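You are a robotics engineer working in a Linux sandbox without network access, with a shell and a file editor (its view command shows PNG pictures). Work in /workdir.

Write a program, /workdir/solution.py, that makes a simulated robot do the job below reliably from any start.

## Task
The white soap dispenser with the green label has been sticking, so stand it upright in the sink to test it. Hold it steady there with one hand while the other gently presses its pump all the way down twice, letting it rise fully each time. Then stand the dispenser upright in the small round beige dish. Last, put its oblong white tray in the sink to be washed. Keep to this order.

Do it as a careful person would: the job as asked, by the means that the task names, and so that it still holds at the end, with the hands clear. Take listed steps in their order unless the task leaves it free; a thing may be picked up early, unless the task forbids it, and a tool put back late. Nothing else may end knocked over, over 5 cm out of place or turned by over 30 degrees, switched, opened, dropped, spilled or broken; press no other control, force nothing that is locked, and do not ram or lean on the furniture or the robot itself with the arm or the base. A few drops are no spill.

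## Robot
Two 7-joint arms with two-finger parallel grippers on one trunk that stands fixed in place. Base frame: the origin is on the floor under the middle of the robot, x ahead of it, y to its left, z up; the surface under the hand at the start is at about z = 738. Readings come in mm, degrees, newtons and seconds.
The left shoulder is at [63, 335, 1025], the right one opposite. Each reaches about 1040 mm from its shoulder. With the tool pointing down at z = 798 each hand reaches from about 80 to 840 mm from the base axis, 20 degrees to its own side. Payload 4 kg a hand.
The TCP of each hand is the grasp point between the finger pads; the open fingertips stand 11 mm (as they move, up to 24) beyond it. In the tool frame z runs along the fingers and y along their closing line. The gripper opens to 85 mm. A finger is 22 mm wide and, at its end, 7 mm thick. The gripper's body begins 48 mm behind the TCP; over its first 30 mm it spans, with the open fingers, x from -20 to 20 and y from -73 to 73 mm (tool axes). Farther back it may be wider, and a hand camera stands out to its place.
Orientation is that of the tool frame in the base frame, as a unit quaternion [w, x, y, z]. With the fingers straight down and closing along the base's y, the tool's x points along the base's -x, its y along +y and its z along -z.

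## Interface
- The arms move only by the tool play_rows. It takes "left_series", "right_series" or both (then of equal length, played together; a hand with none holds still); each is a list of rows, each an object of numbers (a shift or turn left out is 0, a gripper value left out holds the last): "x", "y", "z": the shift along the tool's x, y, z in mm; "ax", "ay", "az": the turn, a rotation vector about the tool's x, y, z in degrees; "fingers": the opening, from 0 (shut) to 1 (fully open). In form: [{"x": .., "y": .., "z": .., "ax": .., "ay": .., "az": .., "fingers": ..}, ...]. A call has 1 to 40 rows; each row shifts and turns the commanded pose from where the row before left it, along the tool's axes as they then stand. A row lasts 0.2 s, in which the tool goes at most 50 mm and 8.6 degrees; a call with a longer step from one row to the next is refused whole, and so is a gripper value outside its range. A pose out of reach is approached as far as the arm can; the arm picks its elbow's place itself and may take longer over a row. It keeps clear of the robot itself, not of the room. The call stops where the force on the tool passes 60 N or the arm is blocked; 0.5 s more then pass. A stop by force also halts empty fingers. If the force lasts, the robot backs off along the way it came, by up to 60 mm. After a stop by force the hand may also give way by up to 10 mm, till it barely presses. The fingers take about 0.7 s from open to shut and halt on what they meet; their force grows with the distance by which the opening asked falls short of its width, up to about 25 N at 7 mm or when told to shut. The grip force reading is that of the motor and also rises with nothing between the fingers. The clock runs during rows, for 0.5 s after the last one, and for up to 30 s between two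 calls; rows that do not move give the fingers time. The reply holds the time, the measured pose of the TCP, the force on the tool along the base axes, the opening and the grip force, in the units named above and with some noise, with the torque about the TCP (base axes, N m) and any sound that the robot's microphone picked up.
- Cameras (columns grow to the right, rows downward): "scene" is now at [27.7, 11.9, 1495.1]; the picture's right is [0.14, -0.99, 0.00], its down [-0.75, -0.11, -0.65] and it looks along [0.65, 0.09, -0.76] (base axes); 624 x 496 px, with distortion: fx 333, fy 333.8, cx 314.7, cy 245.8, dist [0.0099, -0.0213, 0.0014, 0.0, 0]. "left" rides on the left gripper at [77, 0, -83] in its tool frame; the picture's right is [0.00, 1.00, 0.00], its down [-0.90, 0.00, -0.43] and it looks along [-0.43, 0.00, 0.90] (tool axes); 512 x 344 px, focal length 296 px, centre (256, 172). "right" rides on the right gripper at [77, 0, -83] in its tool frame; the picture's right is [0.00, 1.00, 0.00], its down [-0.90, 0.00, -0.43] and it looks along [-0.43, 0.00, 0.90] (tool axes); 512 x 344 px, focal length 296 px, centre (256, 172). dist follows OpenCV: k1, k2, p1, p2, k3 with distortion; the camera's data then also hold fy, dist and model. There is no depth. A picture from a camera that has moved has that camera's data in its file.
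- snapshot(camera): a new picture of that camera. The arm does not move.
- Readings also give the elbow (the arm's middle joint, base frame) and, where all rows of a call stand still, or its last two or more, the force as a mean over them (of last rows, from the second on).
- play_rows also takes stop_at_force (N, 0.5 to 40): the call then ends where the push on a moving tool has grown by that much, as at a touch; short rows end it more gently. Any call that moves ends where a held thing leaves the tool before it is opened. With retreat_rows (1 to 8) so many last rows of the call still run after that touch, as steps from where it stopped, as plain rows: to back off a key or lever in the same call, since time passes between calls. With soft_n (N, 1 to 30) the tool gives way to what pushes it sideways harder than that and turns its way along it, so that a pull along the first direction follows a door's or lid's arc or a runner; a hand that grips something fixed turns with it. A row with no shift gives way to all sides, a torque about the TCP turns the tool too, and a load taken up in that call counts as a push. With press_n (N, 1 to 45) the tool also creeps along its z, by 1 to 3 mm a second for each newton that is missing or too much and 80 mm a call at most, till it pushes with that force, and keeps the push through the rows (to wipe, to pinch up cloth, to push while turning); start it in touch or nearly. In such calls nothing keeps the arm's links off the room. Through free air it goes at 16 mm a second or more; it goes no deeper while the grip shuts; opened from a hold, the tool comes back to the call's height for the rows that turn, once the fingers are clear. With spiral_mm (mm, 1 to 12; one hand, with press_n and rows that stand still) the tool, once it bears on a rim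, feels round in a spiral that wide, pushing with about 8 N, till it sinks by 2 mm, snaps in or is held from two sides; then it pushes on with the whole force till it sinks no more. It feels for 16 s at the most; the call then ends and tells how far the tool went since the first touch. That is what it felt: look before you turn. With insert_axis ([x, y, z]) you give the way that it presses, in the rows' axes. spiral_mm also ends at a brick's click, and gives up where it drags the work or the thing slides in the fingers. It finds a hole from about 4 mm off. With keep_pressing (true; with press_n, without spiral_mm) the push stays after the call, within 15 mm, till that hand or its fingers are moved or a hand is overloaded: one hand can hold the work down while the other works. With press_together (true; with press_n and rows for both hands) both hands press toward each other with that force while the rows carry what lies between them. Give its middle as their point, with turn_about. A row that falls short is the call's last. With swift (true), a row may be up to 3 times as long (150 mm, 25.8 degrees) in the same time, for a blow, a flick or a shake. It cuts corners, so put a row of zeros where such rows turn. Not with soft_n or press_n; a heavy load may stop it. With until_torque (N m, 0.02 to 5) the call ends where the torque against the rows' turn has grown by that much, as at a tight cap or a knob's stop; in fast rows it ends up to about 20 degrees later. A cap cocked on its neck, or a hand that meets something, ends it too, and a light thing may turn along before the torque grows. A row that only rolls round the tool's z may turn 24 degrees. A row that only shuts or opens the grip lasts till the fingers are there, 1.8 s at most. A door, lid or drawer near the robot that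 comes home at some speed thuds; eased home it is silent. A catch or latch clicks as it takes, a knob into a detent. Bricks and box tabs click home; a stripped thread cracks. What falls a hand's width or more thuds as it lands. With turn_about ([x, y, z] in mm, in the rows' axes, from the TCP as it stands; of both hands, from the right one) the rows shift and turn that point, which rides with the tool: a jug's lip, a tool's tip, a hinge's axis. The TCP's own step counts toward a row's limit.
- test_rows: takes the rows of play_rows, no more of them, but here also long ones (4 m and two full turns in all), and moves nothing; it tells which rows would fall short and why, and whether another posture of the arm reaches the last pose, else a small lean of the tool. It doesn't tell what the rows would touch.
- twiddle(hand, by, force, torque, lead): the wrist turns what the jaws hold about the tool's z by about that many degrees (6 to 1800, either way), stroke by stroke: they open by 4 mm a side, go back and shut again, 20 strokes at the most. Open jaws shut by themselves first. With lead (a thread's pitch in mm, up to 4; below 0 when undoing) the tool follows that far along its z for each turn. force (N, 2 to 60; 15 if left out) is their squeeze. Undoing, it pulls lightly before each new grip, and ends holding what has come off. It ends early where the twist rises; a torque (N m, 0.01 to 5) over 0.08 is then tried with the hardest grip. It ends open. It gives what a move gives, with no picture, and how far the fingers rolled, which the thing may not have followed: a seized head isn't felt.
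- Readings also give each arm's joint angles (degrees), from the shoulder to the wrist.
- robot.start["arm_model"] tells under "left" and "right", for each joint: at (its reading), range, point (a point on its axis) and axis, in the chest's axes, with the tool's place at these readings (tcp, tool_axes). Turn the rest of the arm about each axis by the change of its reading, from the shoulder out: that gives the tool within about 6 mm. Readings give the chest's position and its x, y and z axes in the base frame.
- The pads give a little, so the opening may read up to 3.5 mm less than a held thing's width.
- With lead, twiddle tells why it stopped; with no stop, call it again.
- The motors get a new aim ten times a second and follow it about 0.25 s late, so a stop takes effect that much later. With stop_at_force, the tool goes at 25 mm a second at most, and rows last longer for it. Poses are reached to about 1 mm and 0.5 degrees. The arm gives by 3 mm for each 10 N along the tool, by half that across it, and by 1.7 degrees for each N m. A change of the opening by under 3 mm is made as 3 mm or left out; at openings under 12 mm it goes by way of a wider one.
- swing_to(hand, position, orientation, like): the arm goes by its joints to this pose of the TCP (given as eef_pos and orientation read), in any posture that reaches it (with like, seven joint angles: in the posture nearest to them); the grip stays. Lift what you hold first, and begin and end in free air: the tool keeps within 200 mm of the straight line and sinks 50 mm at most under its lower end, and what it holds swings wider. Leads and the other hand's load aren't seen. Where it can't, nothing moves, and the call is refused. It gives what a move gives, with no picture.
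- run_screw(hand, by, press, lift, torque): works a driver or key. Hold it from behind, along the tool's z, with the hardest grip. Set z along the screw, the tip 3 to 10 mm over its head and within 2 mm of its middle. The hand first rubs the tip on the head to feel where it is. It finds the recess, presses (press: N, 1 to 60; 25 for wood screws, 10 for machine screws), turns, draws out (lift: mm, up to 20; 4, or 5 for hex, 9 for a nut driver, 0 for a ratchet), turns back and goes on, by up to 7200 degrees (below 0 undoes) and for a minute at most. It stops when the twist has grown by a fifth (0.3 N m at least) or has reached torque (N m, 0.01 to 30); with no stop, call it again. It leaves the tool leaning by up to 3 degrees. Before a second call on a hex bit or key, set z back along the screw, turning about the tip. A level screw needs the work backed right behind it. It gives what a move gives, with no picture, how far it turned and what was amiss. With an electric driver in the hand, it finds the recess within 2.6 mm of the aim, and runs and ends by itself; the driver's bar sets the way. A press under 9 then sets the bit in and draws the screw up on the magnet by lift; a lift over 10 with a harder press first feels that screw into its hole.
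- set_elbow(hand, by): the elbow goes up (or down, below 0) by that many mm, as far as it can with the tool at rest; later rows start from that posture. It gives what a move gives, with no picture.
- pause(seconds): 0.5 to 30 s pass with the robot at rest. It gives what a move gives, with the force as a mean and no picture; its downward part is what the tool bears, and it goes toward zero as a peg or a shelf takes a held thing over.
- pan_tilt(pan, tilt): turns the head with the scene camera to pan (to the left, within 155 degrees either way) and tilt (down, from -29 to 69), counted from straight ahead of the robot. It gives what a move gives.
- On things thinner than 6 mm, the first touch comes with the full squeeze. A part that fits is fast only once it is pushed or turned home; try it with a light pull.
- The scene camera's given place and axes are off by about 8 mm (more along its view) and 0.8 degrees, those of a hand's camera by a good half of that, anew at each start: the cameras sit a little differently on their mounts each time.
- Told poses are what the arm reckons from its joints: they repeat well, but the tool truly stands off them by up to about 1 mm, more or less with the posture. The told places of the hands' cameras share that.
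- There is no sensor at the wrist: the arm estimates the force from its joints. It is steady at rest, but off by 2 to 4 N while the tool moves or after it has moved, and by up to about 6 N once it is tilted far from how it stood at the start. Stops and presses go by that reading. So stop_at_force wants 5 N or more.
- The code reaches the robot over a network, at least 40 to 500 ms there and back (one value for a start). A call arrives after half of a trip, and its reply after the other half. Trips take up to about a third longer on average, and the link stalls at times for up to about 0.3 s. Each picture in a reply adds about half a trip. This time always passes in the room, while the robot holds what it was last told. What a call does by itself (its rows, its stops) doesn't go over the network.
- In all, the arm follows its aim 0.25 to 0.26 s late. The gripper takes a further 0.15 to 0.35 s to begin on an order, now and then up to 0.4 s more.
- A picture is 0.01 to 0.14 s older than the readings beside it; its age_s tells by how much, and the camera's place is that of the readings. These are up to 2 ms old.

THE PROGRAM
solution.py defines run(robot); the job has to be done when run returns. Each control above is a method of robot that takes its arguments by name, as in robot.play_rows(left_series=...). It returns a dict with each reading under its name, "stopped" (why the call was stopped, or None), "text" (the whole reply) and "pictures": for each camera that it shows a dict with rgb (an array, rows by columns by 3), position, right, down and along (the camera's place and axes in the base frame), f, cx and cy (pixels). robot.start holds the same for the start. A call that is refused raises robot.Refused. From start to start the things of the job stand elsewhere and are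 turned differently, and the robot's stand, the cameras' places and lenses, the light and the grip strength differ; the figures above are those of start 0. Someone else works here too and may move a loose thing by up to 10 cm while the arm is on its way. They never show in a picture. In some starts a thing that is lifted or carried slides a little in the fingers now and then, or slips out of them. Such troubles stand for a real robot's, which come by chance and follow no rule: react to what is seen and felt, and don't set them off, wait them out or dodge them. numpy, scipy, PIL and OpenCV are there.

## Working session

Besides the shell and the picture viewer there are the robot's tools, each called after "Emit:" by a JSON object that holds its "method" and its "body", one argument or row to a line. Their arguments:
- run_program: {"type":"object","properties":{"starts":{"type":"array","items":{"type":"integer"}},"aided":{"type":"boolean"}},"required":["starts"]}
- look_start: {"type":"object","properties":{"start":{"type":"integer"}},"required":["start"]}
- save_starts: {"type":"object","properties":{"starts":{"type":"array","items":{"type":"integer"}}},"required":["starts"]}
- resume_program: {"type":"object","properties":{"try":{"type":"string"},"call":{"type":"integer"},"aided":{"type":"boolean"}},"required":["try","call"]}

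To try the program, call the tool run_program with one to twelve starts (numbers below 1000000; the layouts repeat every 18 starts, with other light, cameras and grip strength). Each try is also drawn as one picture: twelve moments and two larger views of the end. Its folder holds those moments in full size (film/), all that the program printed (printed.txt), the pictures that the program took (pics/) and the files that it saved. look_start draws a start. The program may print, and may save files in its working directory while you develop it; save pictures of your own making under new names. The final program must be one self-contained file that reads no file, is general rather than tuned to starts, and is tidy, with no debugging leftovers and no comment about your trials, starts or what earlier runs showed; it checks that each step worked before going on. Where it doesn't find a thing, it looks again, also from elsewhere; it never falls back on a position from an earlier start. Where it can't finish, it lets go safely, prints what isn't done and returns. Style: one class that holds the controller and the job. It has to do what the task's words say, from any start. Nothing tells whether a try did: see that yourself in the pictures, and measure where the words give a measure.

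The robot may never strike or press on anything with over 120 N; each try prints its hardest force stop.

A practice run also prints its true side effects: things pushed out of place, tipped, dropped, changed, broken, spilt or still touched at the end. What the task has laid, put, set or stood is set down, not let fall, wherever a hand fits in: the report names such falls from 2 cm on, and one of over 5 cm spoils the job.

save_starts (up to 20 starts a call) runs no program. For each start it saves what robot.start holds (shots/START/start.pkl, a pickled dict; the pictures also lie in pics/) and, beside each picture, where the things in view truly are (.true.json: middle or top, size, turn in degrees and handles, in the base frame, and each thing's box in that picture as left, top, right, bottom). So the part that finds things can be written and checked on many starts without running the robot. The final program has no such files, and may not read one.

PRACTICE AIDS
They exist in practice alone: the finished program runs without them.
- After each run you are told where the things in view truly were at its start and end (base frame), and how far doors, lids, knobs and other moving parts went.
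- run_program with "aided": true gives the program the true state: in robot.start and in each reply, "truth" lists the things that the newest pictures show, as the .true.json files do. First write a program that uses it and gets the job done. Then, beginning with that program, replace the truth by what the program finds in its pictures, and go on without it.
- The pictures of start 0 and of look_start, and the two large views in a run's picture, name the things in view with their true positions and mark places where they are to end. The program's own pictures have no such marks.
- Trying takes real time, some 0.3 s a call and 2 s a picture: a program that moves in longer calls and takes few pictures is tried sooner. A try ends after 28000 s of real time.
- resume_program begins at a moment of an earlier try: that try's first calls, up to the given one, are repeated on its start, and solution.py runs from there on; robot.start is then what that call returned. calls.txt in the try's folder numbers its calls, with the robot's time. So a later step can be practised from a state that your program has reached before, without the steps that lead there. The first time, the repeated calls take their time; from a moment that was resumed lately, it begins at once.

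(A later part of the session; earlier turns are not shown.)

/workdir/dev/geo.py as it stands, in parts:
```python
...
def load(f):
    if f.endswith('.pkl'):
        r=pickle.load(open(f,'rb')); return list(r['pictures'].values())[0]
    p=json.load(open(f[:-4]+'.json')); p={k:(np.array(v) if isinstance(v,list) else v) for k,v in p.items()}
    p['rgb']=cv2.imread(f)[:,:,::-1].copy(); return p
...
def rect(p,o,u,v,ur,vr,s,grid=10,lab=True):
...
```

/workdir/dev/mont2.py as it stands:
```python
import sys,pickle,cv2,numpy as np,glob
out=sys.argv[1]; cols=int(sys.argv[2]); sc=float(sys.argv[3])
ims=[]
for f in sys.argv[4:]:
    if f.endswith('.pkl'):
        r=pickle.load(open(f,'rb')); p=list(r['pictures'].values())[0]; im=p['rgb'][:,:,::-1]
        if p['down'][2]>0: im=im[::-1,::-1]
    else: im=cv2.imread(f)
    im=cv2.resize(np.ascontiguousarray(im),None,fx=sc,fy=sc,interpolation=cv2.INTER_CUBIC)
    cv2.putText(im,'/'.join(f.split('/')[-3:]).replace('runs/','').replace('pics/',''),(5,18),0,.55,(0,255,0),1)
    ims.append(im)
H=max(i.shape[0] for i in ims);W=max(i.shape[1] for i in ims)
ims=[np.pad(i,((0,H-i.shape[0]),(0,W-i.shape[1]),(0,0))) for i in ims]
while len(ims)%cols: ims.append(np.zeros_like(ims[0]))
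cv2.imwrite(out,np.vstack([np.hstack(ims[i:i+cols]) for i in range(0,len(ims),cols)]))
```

View /workdir/view/a.png

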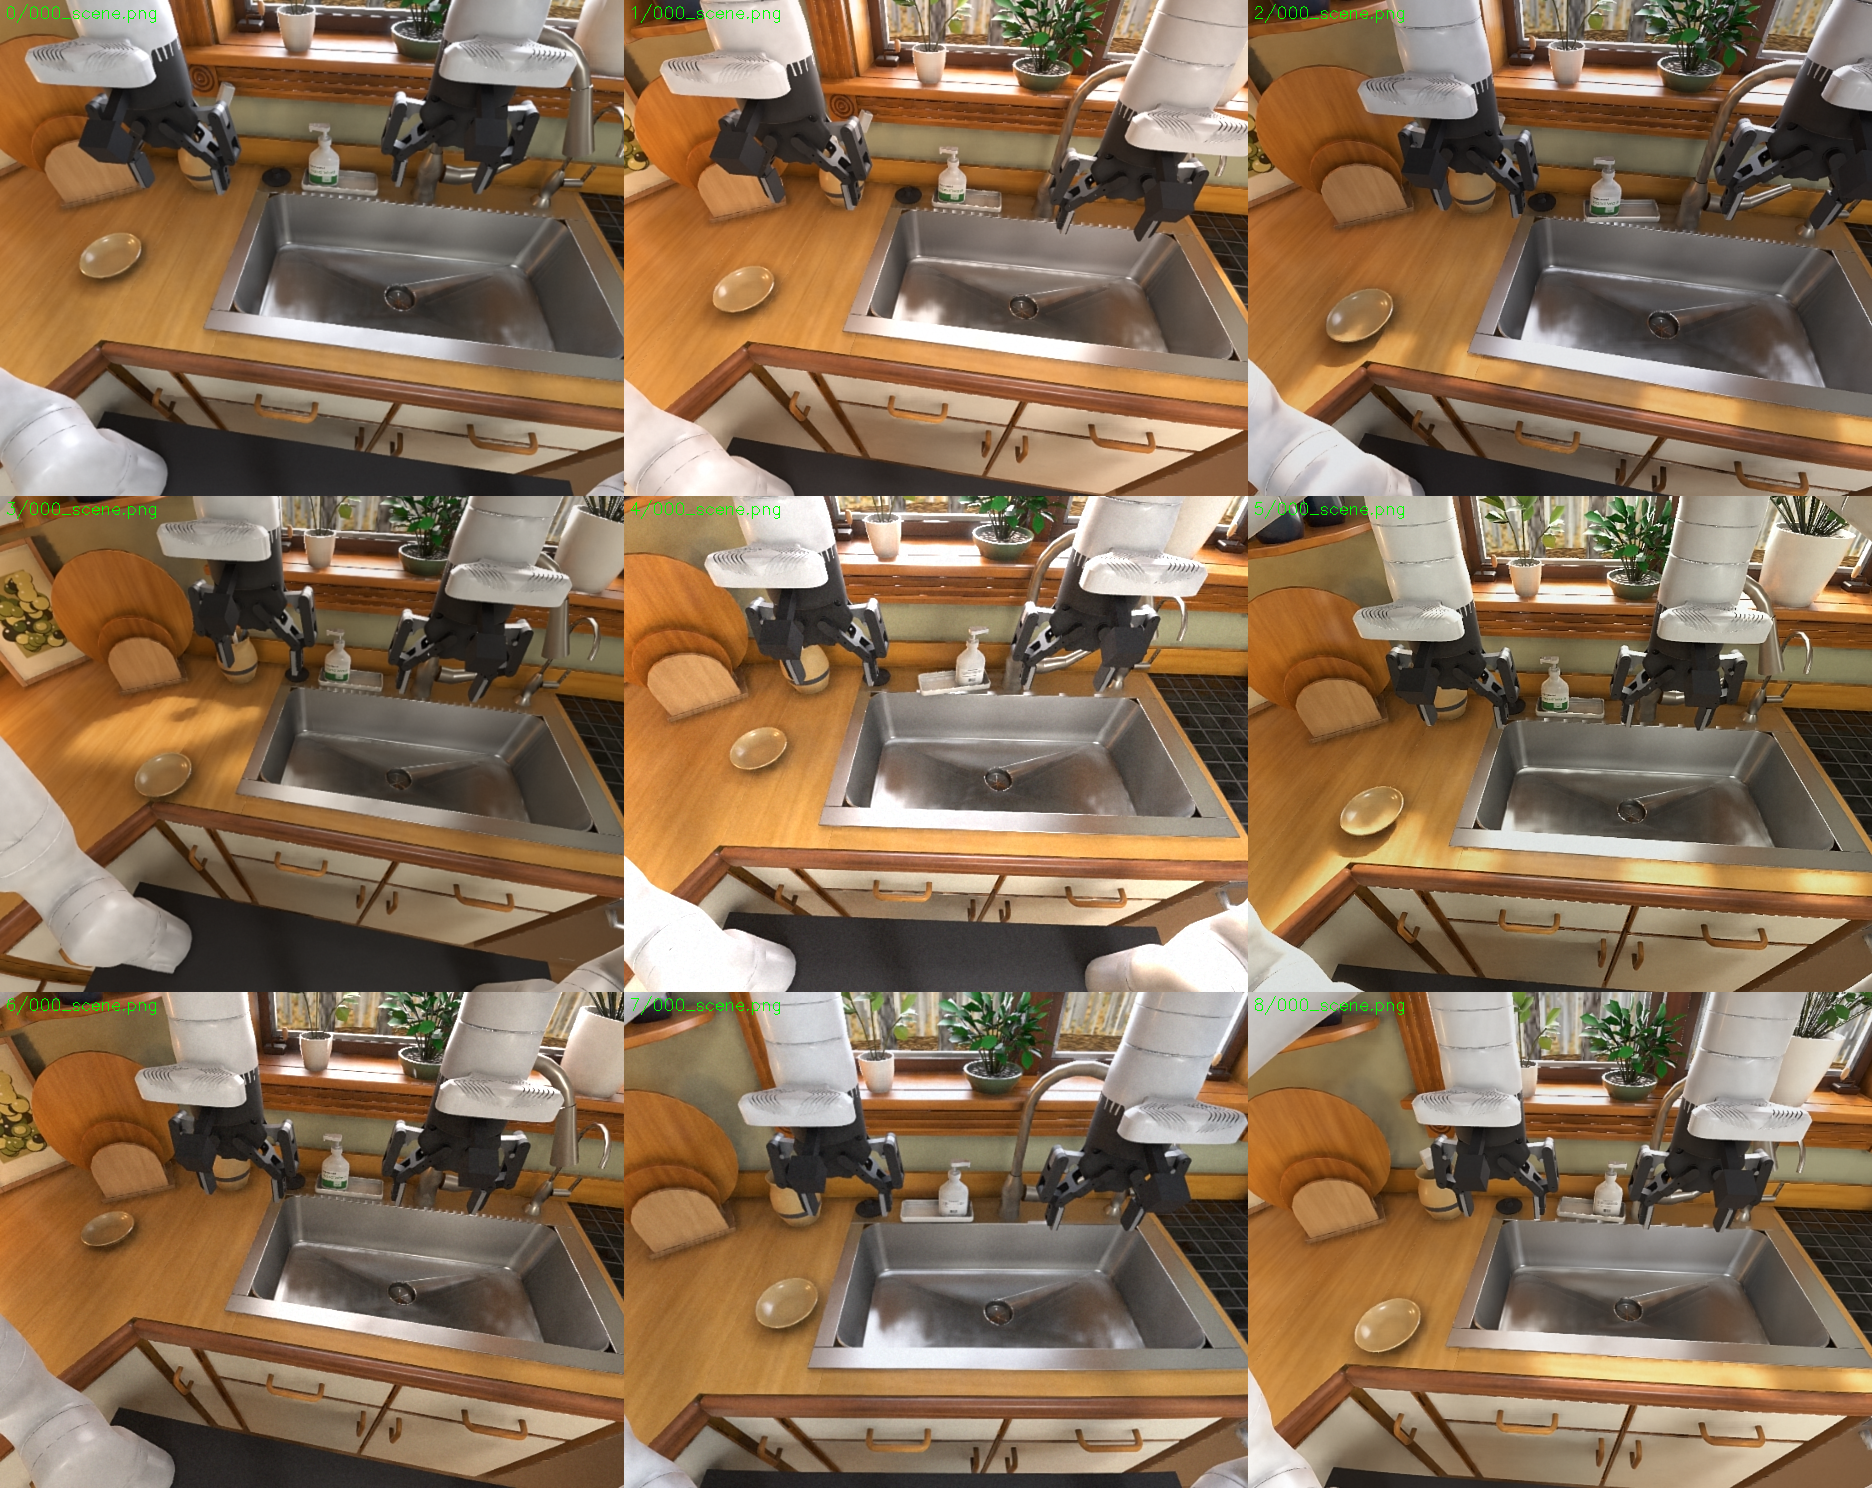

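View /workdir/view/b.png

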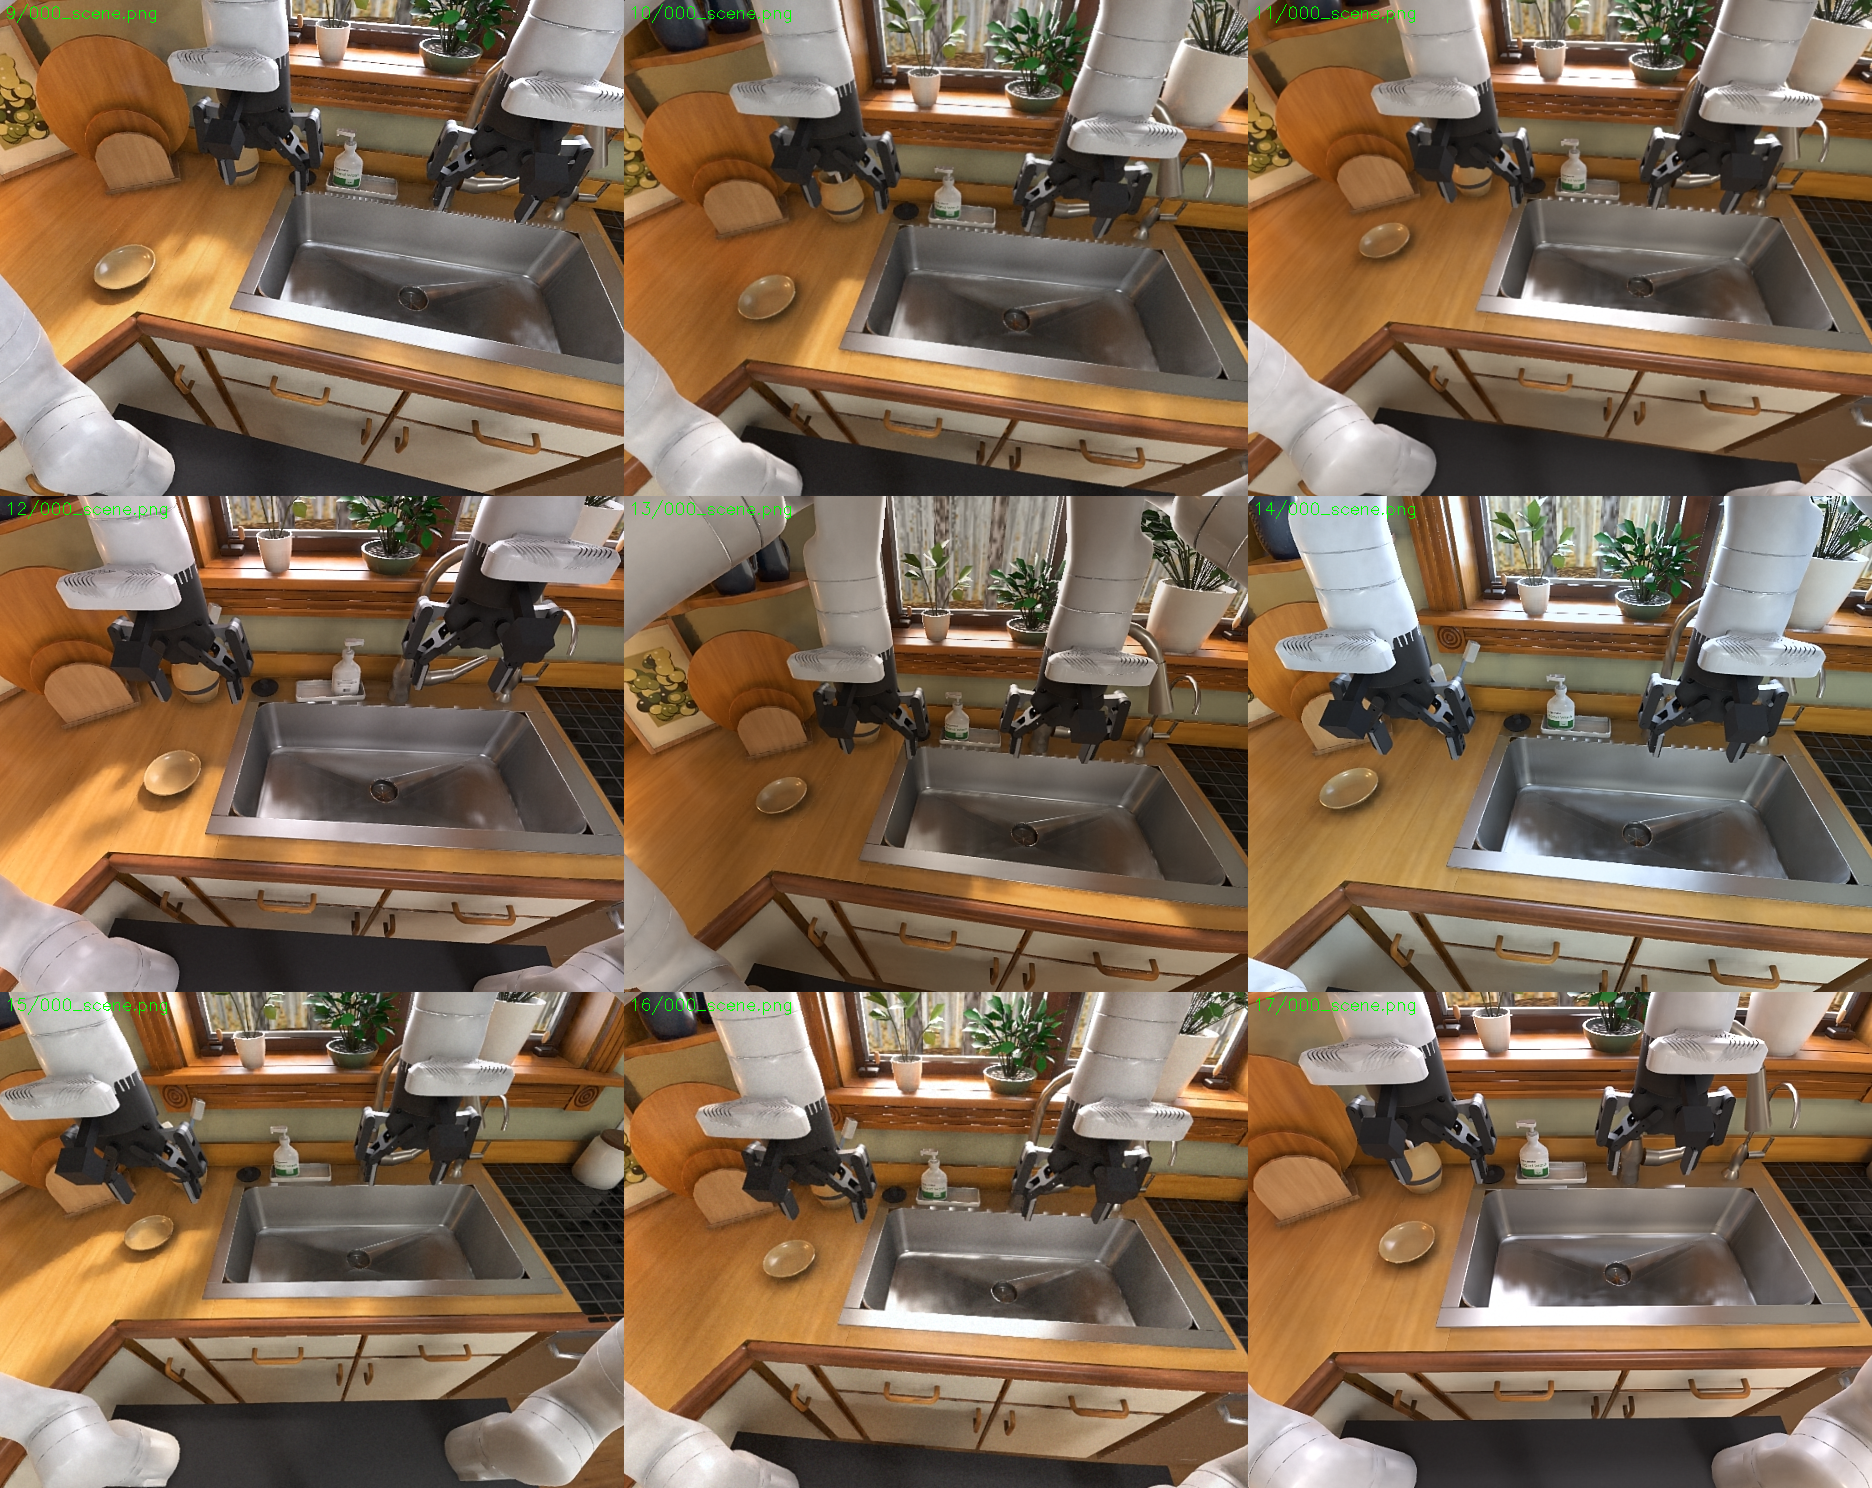

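```bash
cd /workdir; python3 dev/mont2.py view/a.png 4 1 runs/007_start{4,2}/{v1,v2,v3,v4,p0,v5,v6,v7}.pkl;  python3 dev/mont2.py view/b.png 4 1 runs/007_start{4,2}/{d0,d1,d2,t0,t100,t30,t5,p3}.pkl
```

```text
(no output)
```

View /workdir/view/a.png

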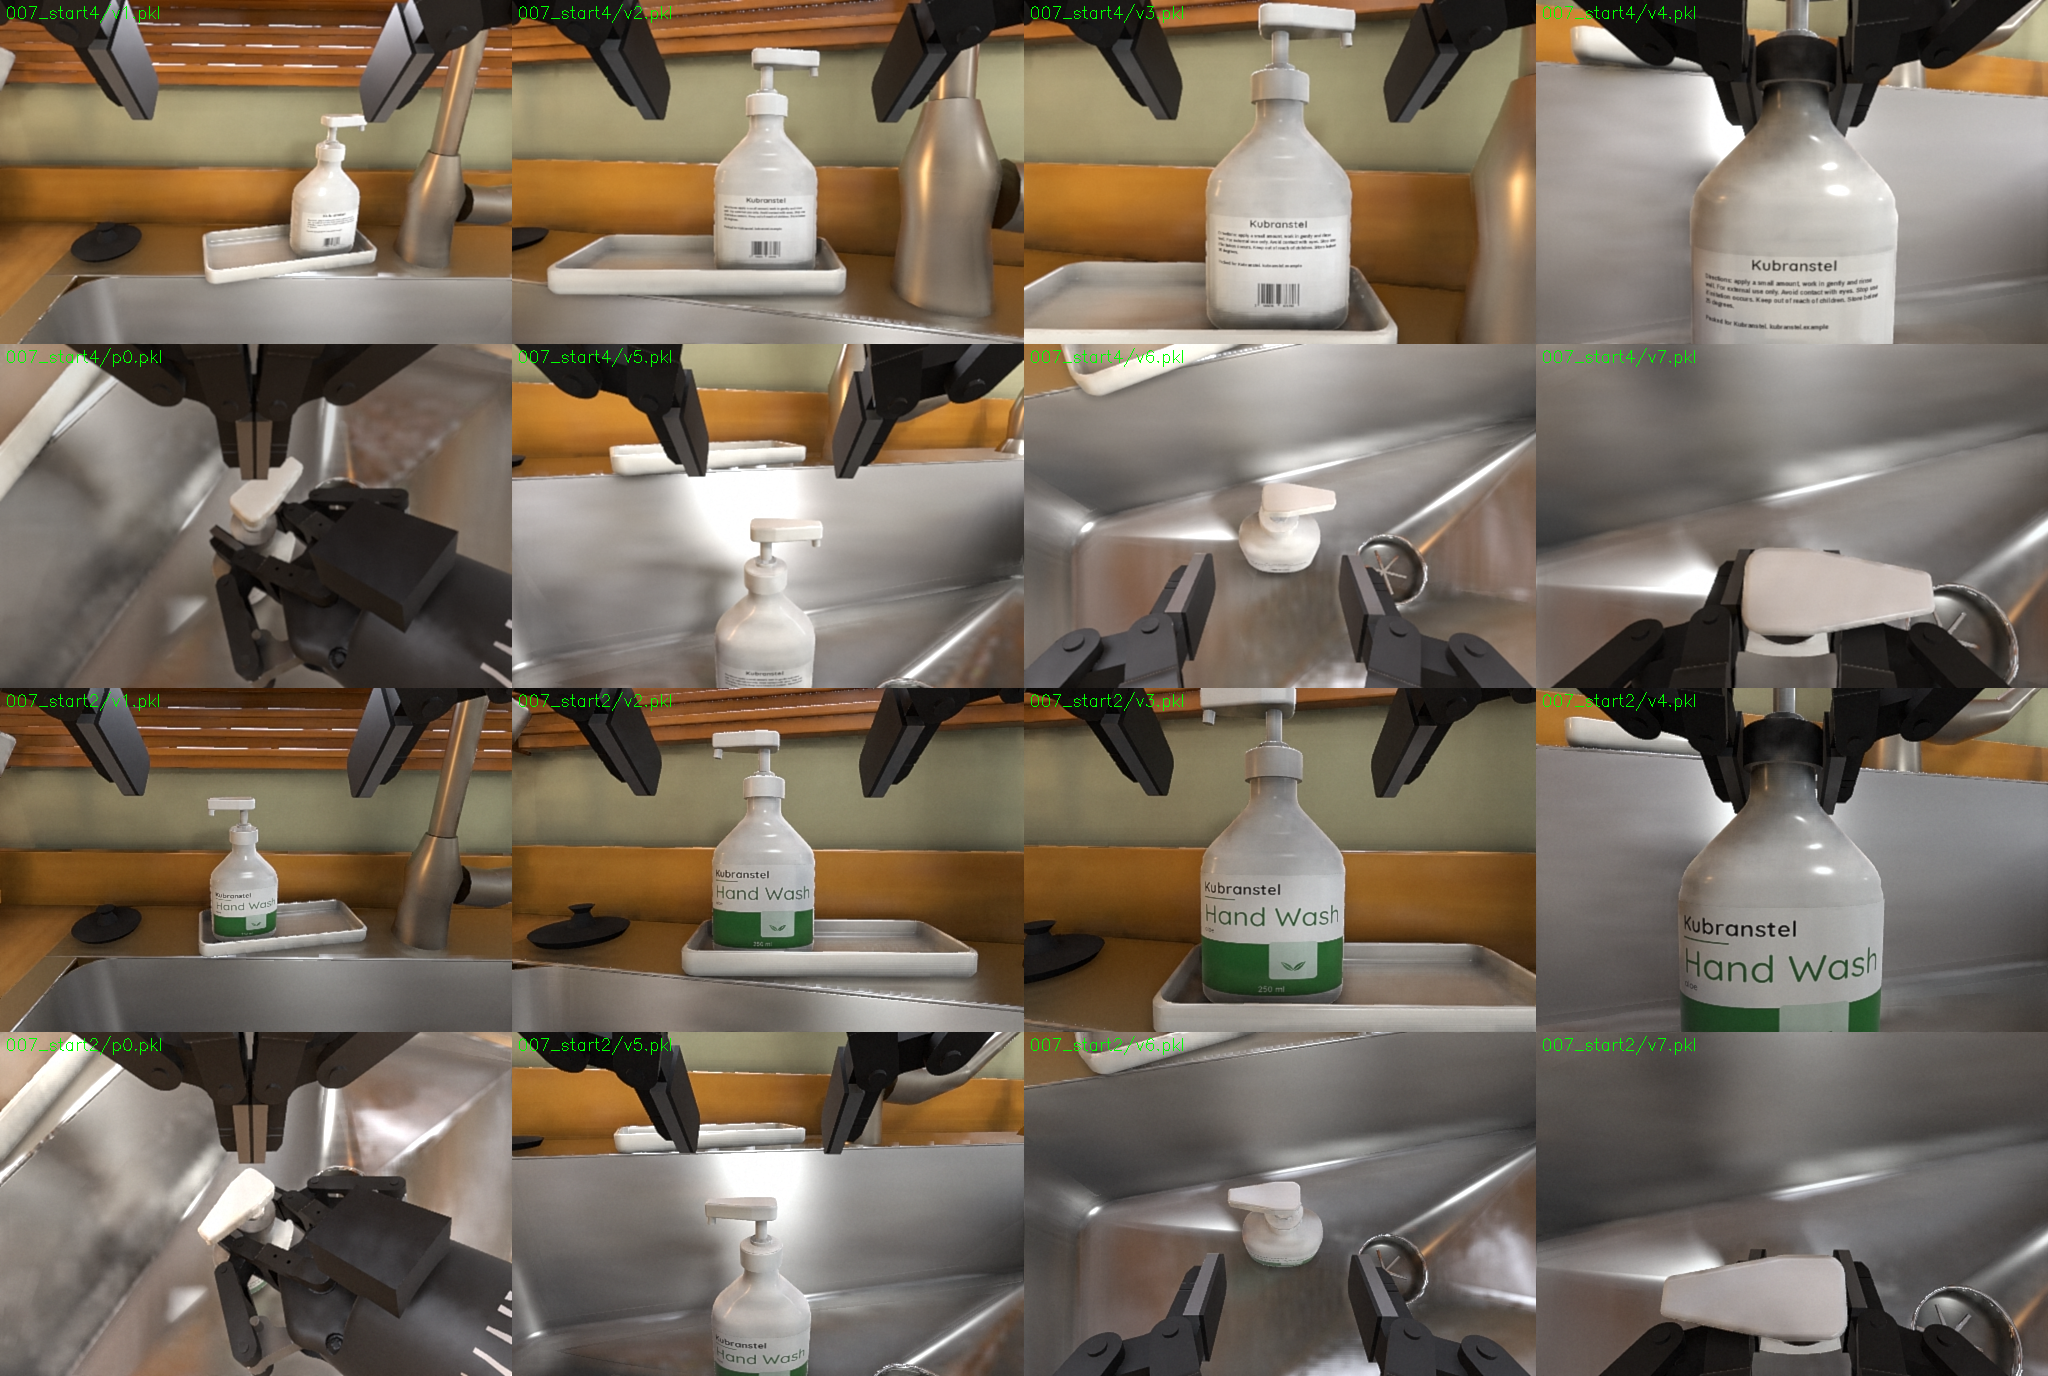

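View /workdir/view/b.png

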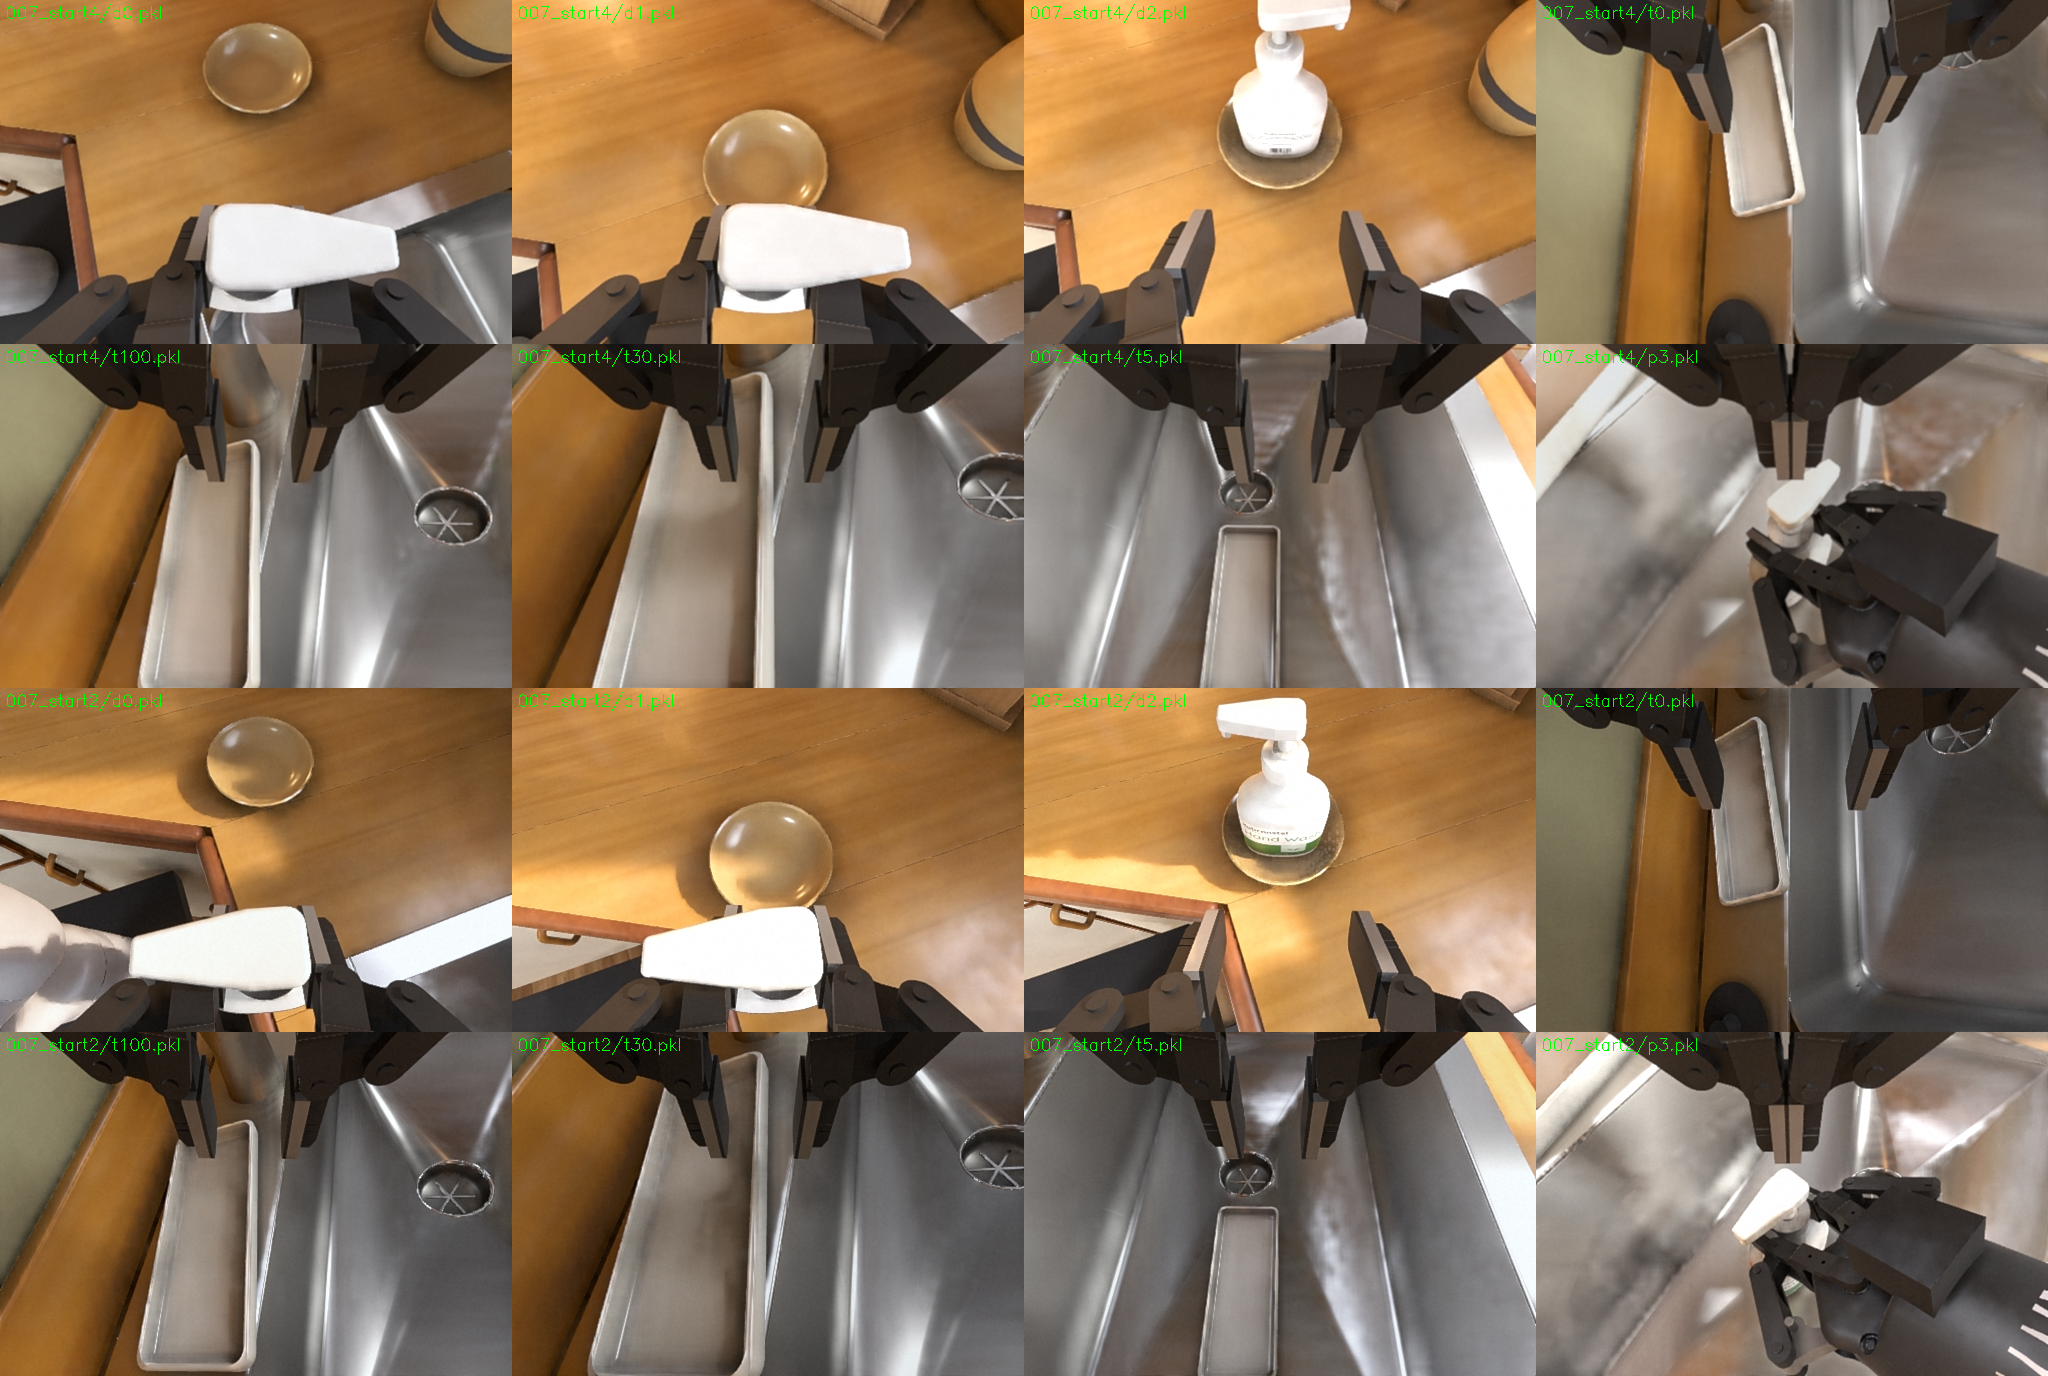

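```bash
cd /workdir; grep -v '^P' runs/007_start12/printed.txt | cut -c1-190 | head -40; echo; grep -v '^P' runs/007_start5/printed.txt | cut -c1-330 | tail -12;  echo; grep -v '^P' runs/007_start0/printed.txt | cut -c1-330 | tail -12
```

```text
r 1.6 err [-0.7  0.  -0.4] F [1.4, 0.0, 0.2] gap 85.1 q [11, 3, 3, 72, 0, 106, 162] el [81, -331, 1445]  []
l 3.8 err [ 0.  -0.1  0.2] F [-2.5, 0.4, -2.3] gap 85.1 q [43, 15, -9, 91, 46, 53, 108] el [142, 262, 1432]  []
l 6.5 err [0.2 1.1 1.2] F [-2.6, 1.0, -3.7] gap 85.1 q [55, 36, 4, 88, 75, 47, 71] el [205, 133, 1367]  []
l 8.7 err [ 0.1 -1.1 -0.6] F [-3.6, 1.0, -3.1] gap 85.1 q [48, 40, 4, 79, 72, 44, 79] el [244, 131, 1347]  []
l 10.3 err [-0.3 -0.2 -0.6] F [-3.6, 1.7, -2.8] gap 85.1 q [44, 44, 2, 72, 70, 42, 85] el [272, 132, 1330]  []
l 11.9 err  F [-2.1, 1.1, -0.6] gap 30.4 q [44, 44, 3, 72, 70, 42, 84] el [271, 131, 1330]  []
l 14.3 err [ 0.1  0.2 -1.4] F [-3.5, 1.1, -5.7] gap 30.4 q [43, 42, 0, 69, 67, 45, 91] el [270, 142, 1337]  []
l 17.9 err [-0.1 -0.2 -0.3] F [-3.8, -0.4, -4.3] gap 30.4 q [45, 42, -5, 116, 134, 45, 21] el [263, 132, 1336]  []
l 21.6 err [ 1.8  0.2 15.8] F [-3.6, 1.6, -3.2] gap 30.4 q [44, 47, -6, 116, 137, 49, 17] el [285, 117, 1310] stopped in row 15 (left hand): the force 
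l 23.1 err  F [-3.8, 1.4, -3.0] gap 55.4 q [44, 47, -6, 116, 137, 49, 17] el [285, 117, 1310]  []
l 23.9 err [-0.6  0.1 -0.4] F [-3.0, 1.4, -3.0] gap 55.4 q [44, 47, -6, 116, 137, 49, 17] el [285, 119, 1311]  []
l 25.6 err  F [-1.6, 1.0, -0.8] gap 30.4 q [44, 47, -6, 116, 137, 49, 17] el [285, 118, 1311]  []
r 28.4 err [ 0.4 -0.1  0. ] F [0.4, -0.7, -1.7] gap 0.0 q [31, 43, 5, 51, -3, 86, 93] el [308, -188, 1334]  []
r 29.6 err [-0.4  0.3 -0.2] F [1.1, -1.0, 1.4] gap 0.0 q [31, 43, 4, 57, -3, 80, 93] el [311, -187, 1331]  []
r 31.0 err [ 0.3 -0.9 -0.2] F [0.4, -1.5, -0.3] gap 0.0 q [31, 44, 4, 61, -3, 75, 93] el [317, -184, 1325]  []
up -0.0
r 49.3 err [ 2.1 -0.7 -0.1] F [1.1, 0.6, -0.9] gap 0.0 q [7, 3, -2, 71, 0, 106, 162] el [84, -333, 1445]  []
l 50.7 err  F [-3.3, -0.3, -2.6] gap 55.4 q [44, 47, -6, 116, 138, 49, 17] el [286, 121, 1311]  []
l 53.0 err [-0.7  0.4 -0.2] F [-2.7, 0.3, -2.4] gap 55.4 q [51, 23, 0, 113, 80, 24, 74] el [168, 207, 1412]  []
l 59.0 err [-0.7  0.1 -0.2] F [-2.9, 1.9, -1.7] gap 55.4 q [69, 24, 24, 114, 67, 16, -96] el [128, 172, 1409]  []
l 61.9 err [ 1.  -0.7  0.7] F [-4.1, 0.0, -1.9] gap 55.4 q [80, 52, 57, 109, 64, -18, -106] el [127, 0, 1277]  []
l 63.3 err  F [-3.9, 0.2, -1.8] gap 30.4 q [80, 52, 57, 109, 64, -18, -106] el [127, 0, 1277]  []
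l 67.7 err [-0.2  0.3  0.4] F [-2.9, 0.7, -4.9] gap 30.4 q [93, 41, 87, 91, 126, -44, -162] el [58, 49, 1338]  []
l 71.4 err [ 152.8 -122.6   -0.2] F [-1.7, 0.7, -5.4] gap 30.4 q [78, 88, 157, 94, 94, -112, -175] el [167, -77, 1033]  []
l 72.4 err [ 106.5 -224.3    4.3] F [-2.0, 0.1, -5.1] gap 30.4 q [77, 89, 158, 94, 95, -113, -175] el [172, -76, 1030]  []
l 76.6 err [0.7 0.  0.8] F [-1.2, -0.2, -3.6] gap 30.4 q [56, 87, 158, 108, 125, -105, -175] el [313, -6, 1045]  []
l 77.8 err [ 0.9 -0.1  0.3] F [-1.4, 1.2, -3.4] gap 30.4 q [56, 90, 158, 111, 124, -105, -175] el [313, -7, 1019]  []
l 80.7 err [-0.5 -0.4 16.4] F [-1.3, -0.7, -2.7] gap 30.4 q [55, 94, 158, 114, 122, -106, -175] el [315, -4, 994] stopped in row 11 (left hand): the force 
l 81.9 err  F [-1.4, -0.4, -0.4] gap 55.4 q [55, 94, 158, 114, 122, -106, -175] el [316, -3, 995]  []
l 83.5 err [20.4 59.1  1.3] F [0.2, 0.8, -1.0] gap 55.4 q [57, 92, 168, 106, 128, -118, -176] el [306, -11, 1008]  []
l 84.5 err [-174.6  252.7  -42. ] F [0.2, 1.2, -1.1] gap 55.4 q [57, 92, 168, 106, 127, -117, -175] el [305, -12, 1009]  []
l 85.3 err [-203.5  252.7    7.9] F [0.4, 0.8, -1.4] gap 55.4 q [57, 92, 168, 106, 127, -117, -176] el [305, -12, 1009]  []
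l 87.0 err [-263.3  279.4   46.8] F [0.3, 1.0, -1.6] gap 29.7 q [57, 92, 168, 106, 127, -118, -176] el [305, -12, 1011]  []
l 88.0 err [-287.6  282.5  112.1] F [0.3, 0.8, -1.5] gap 29.7 q [57, 92, 168, 106, 127, -117, -175] el [304, -13, 1012]  []
l 92.3 err [-295.3  283.8  133.6] F [-0.1, 0.3, -1.4] gap 29.7 q [57, 92, 167, 106, 126, -118, -175] el [304, -13, 1010]  []
l 93.8 err  F [-0.1, 0.8, -1.7] gap 0.0 q [57, 92, 167, 106, 126, -118, -175] el [304, -13, 1011]  []
l 96.5 err [-274.5  283.7   91.4] F [-0.9, 0.1, -1.0] gap 0.0 q [57, 92, 167, 107, 126, -118, -175] el [304, -13, 1011]  []
l 97.3 err [-79.9 281.9 271.1] F [-1.0, 0.2, -1.0] gap 0.0 q [57, 92, 167, 107, 126, -118, -175] el [304, -13, 1011]  []
### SLID soap tray [-208.  416.   22.] [-203.  418.   23.] [742.0, 11.0, 928.0] -174.0 0 98.3
### SLID soap tray [-203.  418.   23.] [-199.  419.   23.] [742.0, 11.0, 928.0] -174.0 0 99.4

l 96.7 err [-25.4  26.   -3.4] F [0.3, 0.1, -0.9] gap 55.7 q [37, 50, 29, 15, -10, 117, -92] el [326, 140, 1291]  []
l 98.7 err [-0.7 -0.3 -0.7] F [-2.0, 1.1, -0.9] gap 55.7 q [57, 42, 42, 55, 1, 72, -123] el [219, 95, 1336]  []
l 101.0 err [0.6 0.3 0.8] F [-0.8, 0.0, -0.9] gap 29.6 q [34, 46, 27, 43, -18, 73, -106] el [316, 162, 1313]  []
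l 102.6 err [0.  0.1 0.4] F [-1.7, -0.7, 0.5] gap 29.6 q [34, 51, 26, 45, -19, 66, -105] el [338, 152, 1286]  []
l 106.0 err [ 0.2 -0.4  0.1] F [-1.2, -1.3, 1.3] gap 29.6 q [33, 54, 25, 45, -20, 63, -104] el [349, 149, 1271]  []
### MOVED soap tray [800.0, 30.0, 928.0] 0.0 -> [798.0, 30.0, 941.0] 1.0 20 hand [754.6, 32.2, 946.0] 107.6
l 107.6 err  F [-1.8, 0.2, -1.7] gap 4.0 q [33, 54, 25, 45, -20, 64, -105] el [349, 148, 1270]  []
### SLID soap tray [-1. 39. 20.] [ 8. 14. 70.] [772.0, 34.0, 928.0] 4.0 0 111.0
l 111.0 err [-0.6  0.1  1.8] F [-1.2, 0.4, -0.1] gap 0.0 q [35, 49, 26, 47, -19, 66, -105] el [327, 151, 1297] stopped in row 5 (left hand): the held t 
### STOP , tilt: [4.1, 42.7]
stopped in row 5 (left hand): the held thing left the tool; the commanded pose is now the measured one dict_keys(['stopped', 'text', 'time_s', 'left_eef_pos', 'left_orientation', 'left_contact_force', 'left_moment', 'left_finger_gap', 'left_gripper_force', 'left_joint angles', 'left_elbow', 'right_eef_pos', 'right_orientation', 
### {'name': 'soap tray', 'centre': [772.0, 34.0, 928.0], 'size': [80.0, 200.0, 18.0], 'yaw': 4.0, 'tilt': 0, 'foot_top_z': [919.0, 937.0]}

l 84.1 err [0.5 0.3 1.1] F [-2.2, 0.6, 1.4] gap 55.7 q [36, 48, 14, 17, -1, 117, -98] el [316, 147, 1304]  []
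l 85.9 err [0. 0. 1.] F [-0.8, -0.7, 1.0] gap 55.7 q [57, 34, 27, 65, 16, 70, -134] el [193, 135, 1373]  []
l 87.3 err [-0.  -0.8 -0.7] F [-0.3, 0.6, -0.1] gap 29.7 q [34, 38, 14, 58, -6, 65, -112] el [278, 190, 1356]  []
l 88.5 err [0.1 1.1 0.4] F [-0.5, 1.0, 0.8] gap 29.7 q [33, 43, 14, 60, -6, 57, -111] el [303, 178, 1333]  []
l 91.4 err [ 1.  -0.6  0.9] F [0.8, 0.6, 4.1] gap 29.7 q [32, 46, 13, 59, -7, 55, -111] el [318, 172, 1317]  []
### MOVED soap tray [750.0, 30.0, 928.0] 0.0 -> [748.0, 30.0, 941.0] 0.0 19 hand [705.2, 31.4, 946.7] 92.8
l 92.8 err  F [0.7, 0.4, 1.5] gap 4.0 q [32, 46, 13, 60, -7, 55, -111] el [318, 172, 1317]  []
### SLID soap tray [ 0. 38. 20.] [ 4. 34. 69.] [743.0, 30.0, 928.0] 1.0 0 95.3
l 95.3 err [ 3.4 -0.1 -6.3] F [-0.3, -0.3, 1.0] gap 0.0 q [34, 42, 14, 61, -7, 58, -112] el [298, 177, 1336] stopped in row 5 (left hand): the held t 
### STOP , tilt: [8.0, 49.2]
stopped in row 5 (left hand): the held thing left the tool; the commanded pose is now the measured one dict_keys(['stopped', 'text', 'time_s', 'left_eef_pos', 'left_orientation', 'left_contact_force', 'left_moment', 'left_finger_gap', 'left_gripper_force', 'left_joint angles', 'left_elbow', 'right_eef_pos', 'right_orientation', 
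### {'name': 'soap tray', 'centre': [743.0, 30.0, 928.0], 'size': [80.0, 200.0, 18.0], 'yaw': 1.0, 'tilt': 0, 'foot_top_z': [919.0, 937.0]}
```

```bash
cd /workdir; python3 - <<'E'
import json,pickle,numpy as np
for s in range(18):
    T={}
    for c in ['scene','left','right']:
        for t in json.load(open(f'shots/{s}/pics/000_{c}.true.json'))['things']: T[t['name']]=t
    d=pickle.load(open(f'shots/{s}/start.pkl','rb'))
    print(s,T['kitchen sink']['top'][0],'disp',T['soap dispenser']['centre'][:2],T['soap dispenser']['yaw'],'tray',T['soap tray']['centre'][:2],T['soap tray']['yaw'],'dish',T['spoon dish']['centre'][:2],'L',d['left_eef_pos'],'R',d['right_eef_pos'])
print(d['arm_model']['left']['range'])
print({k:(v if k!='rgb' else v.shape) for k,v in d['pictures']['scene'].items()})
print({k:(v if k!='rgb' else v.shape) for k,v in d['pictures']['left'].items()})
E
```

```text
0 512.0 disp [750.0, 75.0] -90.0 tray [750.0, 30.0] 0.0 dish [421.0, 497.0] L [319.2, 198.9, 1247.9] R [362.7, -100.6, 1247.9]
1 562.0 disp [800.0, 75.0] -90.0 tray [800.0, 30.0] 0.0 dish [401.0, 488.0] L [317.5, 201.6, 1279.2] R [346.0, -146.4, 1247.7]
2 512.0 disp [736.0, 29.0] -80.0 tray [744.0, -15.0] 10.0 dish [323.0, 481.0] L [332.4, 176.3, 1249.0] R [342.3, -156.4, 1272.6]
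3 562.0 disp [800.0, 75.0] -90.0 tray [800.0, 30.0] 0.0 dish [351.0, 421.0] L [348.7, 140.9, 1269.8] R [363.7, -96.7, 1247.7]
4 512.0 disp [743.0, -65.0] 102.0 tray [734.0, -21.0] -168.0 dish [466.0, 431.0] L [346.5, 147.0, 1248.9] R [346.7, -147.3, 1248.8]
5 562.0 disp [800.0, 75.0] -90.0 tray [800.0, 30.0] 0.0 dish [400.0, 428.0] L [345.2, 148.0, 1247.6] R [359.8, -110.7, 1247.7]
6 562.0 disp [800.0, 75.0] -90.0 tray [800.0, 30.0] 0.0 dish [502.0, 617.0] L [343.5, 153.8, 1248.7] R [364.4, -92.6, 1248.1]
7 512.0 disp [735.0, -32.0] 90.0 tray [735.0, 13.0] -180.0 dish [422.0, 324.0] L [355.4, 123.0, 1248.6] R [330.4, -180.2, 1249.1]
8 562.0 disp [790.0, -89.0] 85.0 tray [794.0, -44.0] 175.0 dish [371.0, 371.0] L [362.5, 97.9, 1248.8] R [351.4, -133.7, 1248.5]
9 562.0 disp [800.0, 75.0] -90.0 tray [800.0, 30.0] 0.0 dish [380.0, 500.0] L [347.7, 144.6, 1247.8] R [355.7, -122.3, 1248.0]
10 512.0 disp [750.0, 75.0] -90.0 tray [750.0, 30.0] 0.0 dish [382.0, 451.0] L [336.6, 168.5, 1272.7] R [356.1, -121.3, 1247.9]
11 562.0 disp [800.0, 75.0] -90.0 tray [800.0, 30.0] 0.0 dish [505.0, 543.0] L [339.7, 162.3, 1247.6] R [357.3, -117.3, 1248.2]
12 512.0 disp [747.0, -34.0] 96.0 tray [742.0, 11.0] -174.0 dish [422.0, 357.0] L [332.9, 176.3, 1249.4] R [347.9, -143.4, 1270.0]
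13 562.0 disp [800.0, 75.0] -90.0 tray [800.0, 30.0] 0.0 dish [478.0, 508.0] L [343.6, 152.9, 1247.9] R [365.1, -89.4, 1247.6]
14 562.0 disp [800.0, 75.0] -90.0 tray [800.0, 30.0] 0.0 dish [496.0, 535.0] L [319.6, 198.8, 1247.7] R [349.6, -137.8, 1248.4]
15 562.0 disp [800.0, 75.0] -90.0 tray [800.0, 30.0] 0.0 dish [531.0, 430.0] L [318.9, 199.7, 1247.8] R [350.5, -136.6, 1247.8]
16 562.0 disp [800.0, 75.0] -90.0 tray [800.0, 30.0] 0.0 dish [502.0, 418.0] L [329.3, 181.4, 1248.2] R [350.4, -136.9, 1248.1]
17 512.0 disp [750.0, 75.0] -90.0 tray [750.0, 30.0] 0.0 dish [491.0, 358.0] L [344.4, 151.7, 1248.2] R [358.3, -112.7, 1248.1]
[[-175.0, 175.0], [-126.0, 126.0], [-175.0, 175.0], [2.0, 145.0], [-175.0, 175.0], [-117.0, 117.0], [-175.0, 175.0]]
{'position': array([2.7900e+01, 3.0000e-01, 1.4942e+03]), 'right': array([ 0.0039, -1.    ,  0.    ]), 'down': array([-0.7641, -0.003 , -0.645 ]), 'along': array([ 0.645 ,  0.0025, -0.7642]), 'f': 310.9, 'cx': 314.7, 'cy': 245.8, 'fy': 311.7, 'dist': array([ 0.0099, -0.0213,  0.0014,  0.    ,  0.    ]), 'model': 'radial', 'age_s': 0.115, 'rgb': (496, 624, 3)}
{'position': array([ 267.7,  151.6, 1331.6]), 'right': array([4.e-04, 1.e+00, 4.e-04]), 'down': array([ 9.023e-01, -5.000e-04,  4.310e-01]), 'along': array([ 4.310e-01,  1.000e-04, -9.023e-01]), 'f': 295.5, 'cx': 256.0, 'cy': 172.0, 'age_s': 0.093, 'rgb': (344, 512, 3)}
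```

```bash
cd /workdir; cat > dev/t.py <<'E'
import sys; sys.path.insert(0,'dev')
from geo import *
ims=[]
for s,n in (2,'v2'),(4,'v2'),(9,'v2'):
    r=pickle.load(open(f'runs/007_start{s}/{n}.pkl','rb')); p=r['pictures']['left']
    t=[t for t in r['truth'] if t['name']=='soap dispenser'][0]; a=np.radians(t['yaw']+180)
    o=[*t['centre'][:2],923]
    ims.append(rect(p,o,[np.cos(a),np.sin(a),0],[0,0,1],(-55,55),(175,-10),6))
cv2.imwrite('view/a.png',np.hstack(ims))
ims=[]
for s,n in (2,'d1'),(4,'d1'),(9,'d1'),(2,'d0'),(4,'d0'),(9,'d0'):
    r=pickle.load(open(f'runs/007_start{s}/{n}.pkl','rb')); p=r['pictures']['left']
    t=[t for t in r['truth'] if t['name']=='spoon dish'][0]; a=np.radians(t['yaw'])
    o=[*t['centre'][:2],943]
    ims.append(rect(p,o,[np.cos(a),np.sin(a),0],[-np.sin(a),np.cos(a),0],(-75,75),(75,-75),4,grid=20))
cv2.imwrite('view/b.png',np.vstack([np.hstack(ims[:3]),np.hstack(ims[3:])]))
E
python3 dev/t.py
```

```text
(no output)
```

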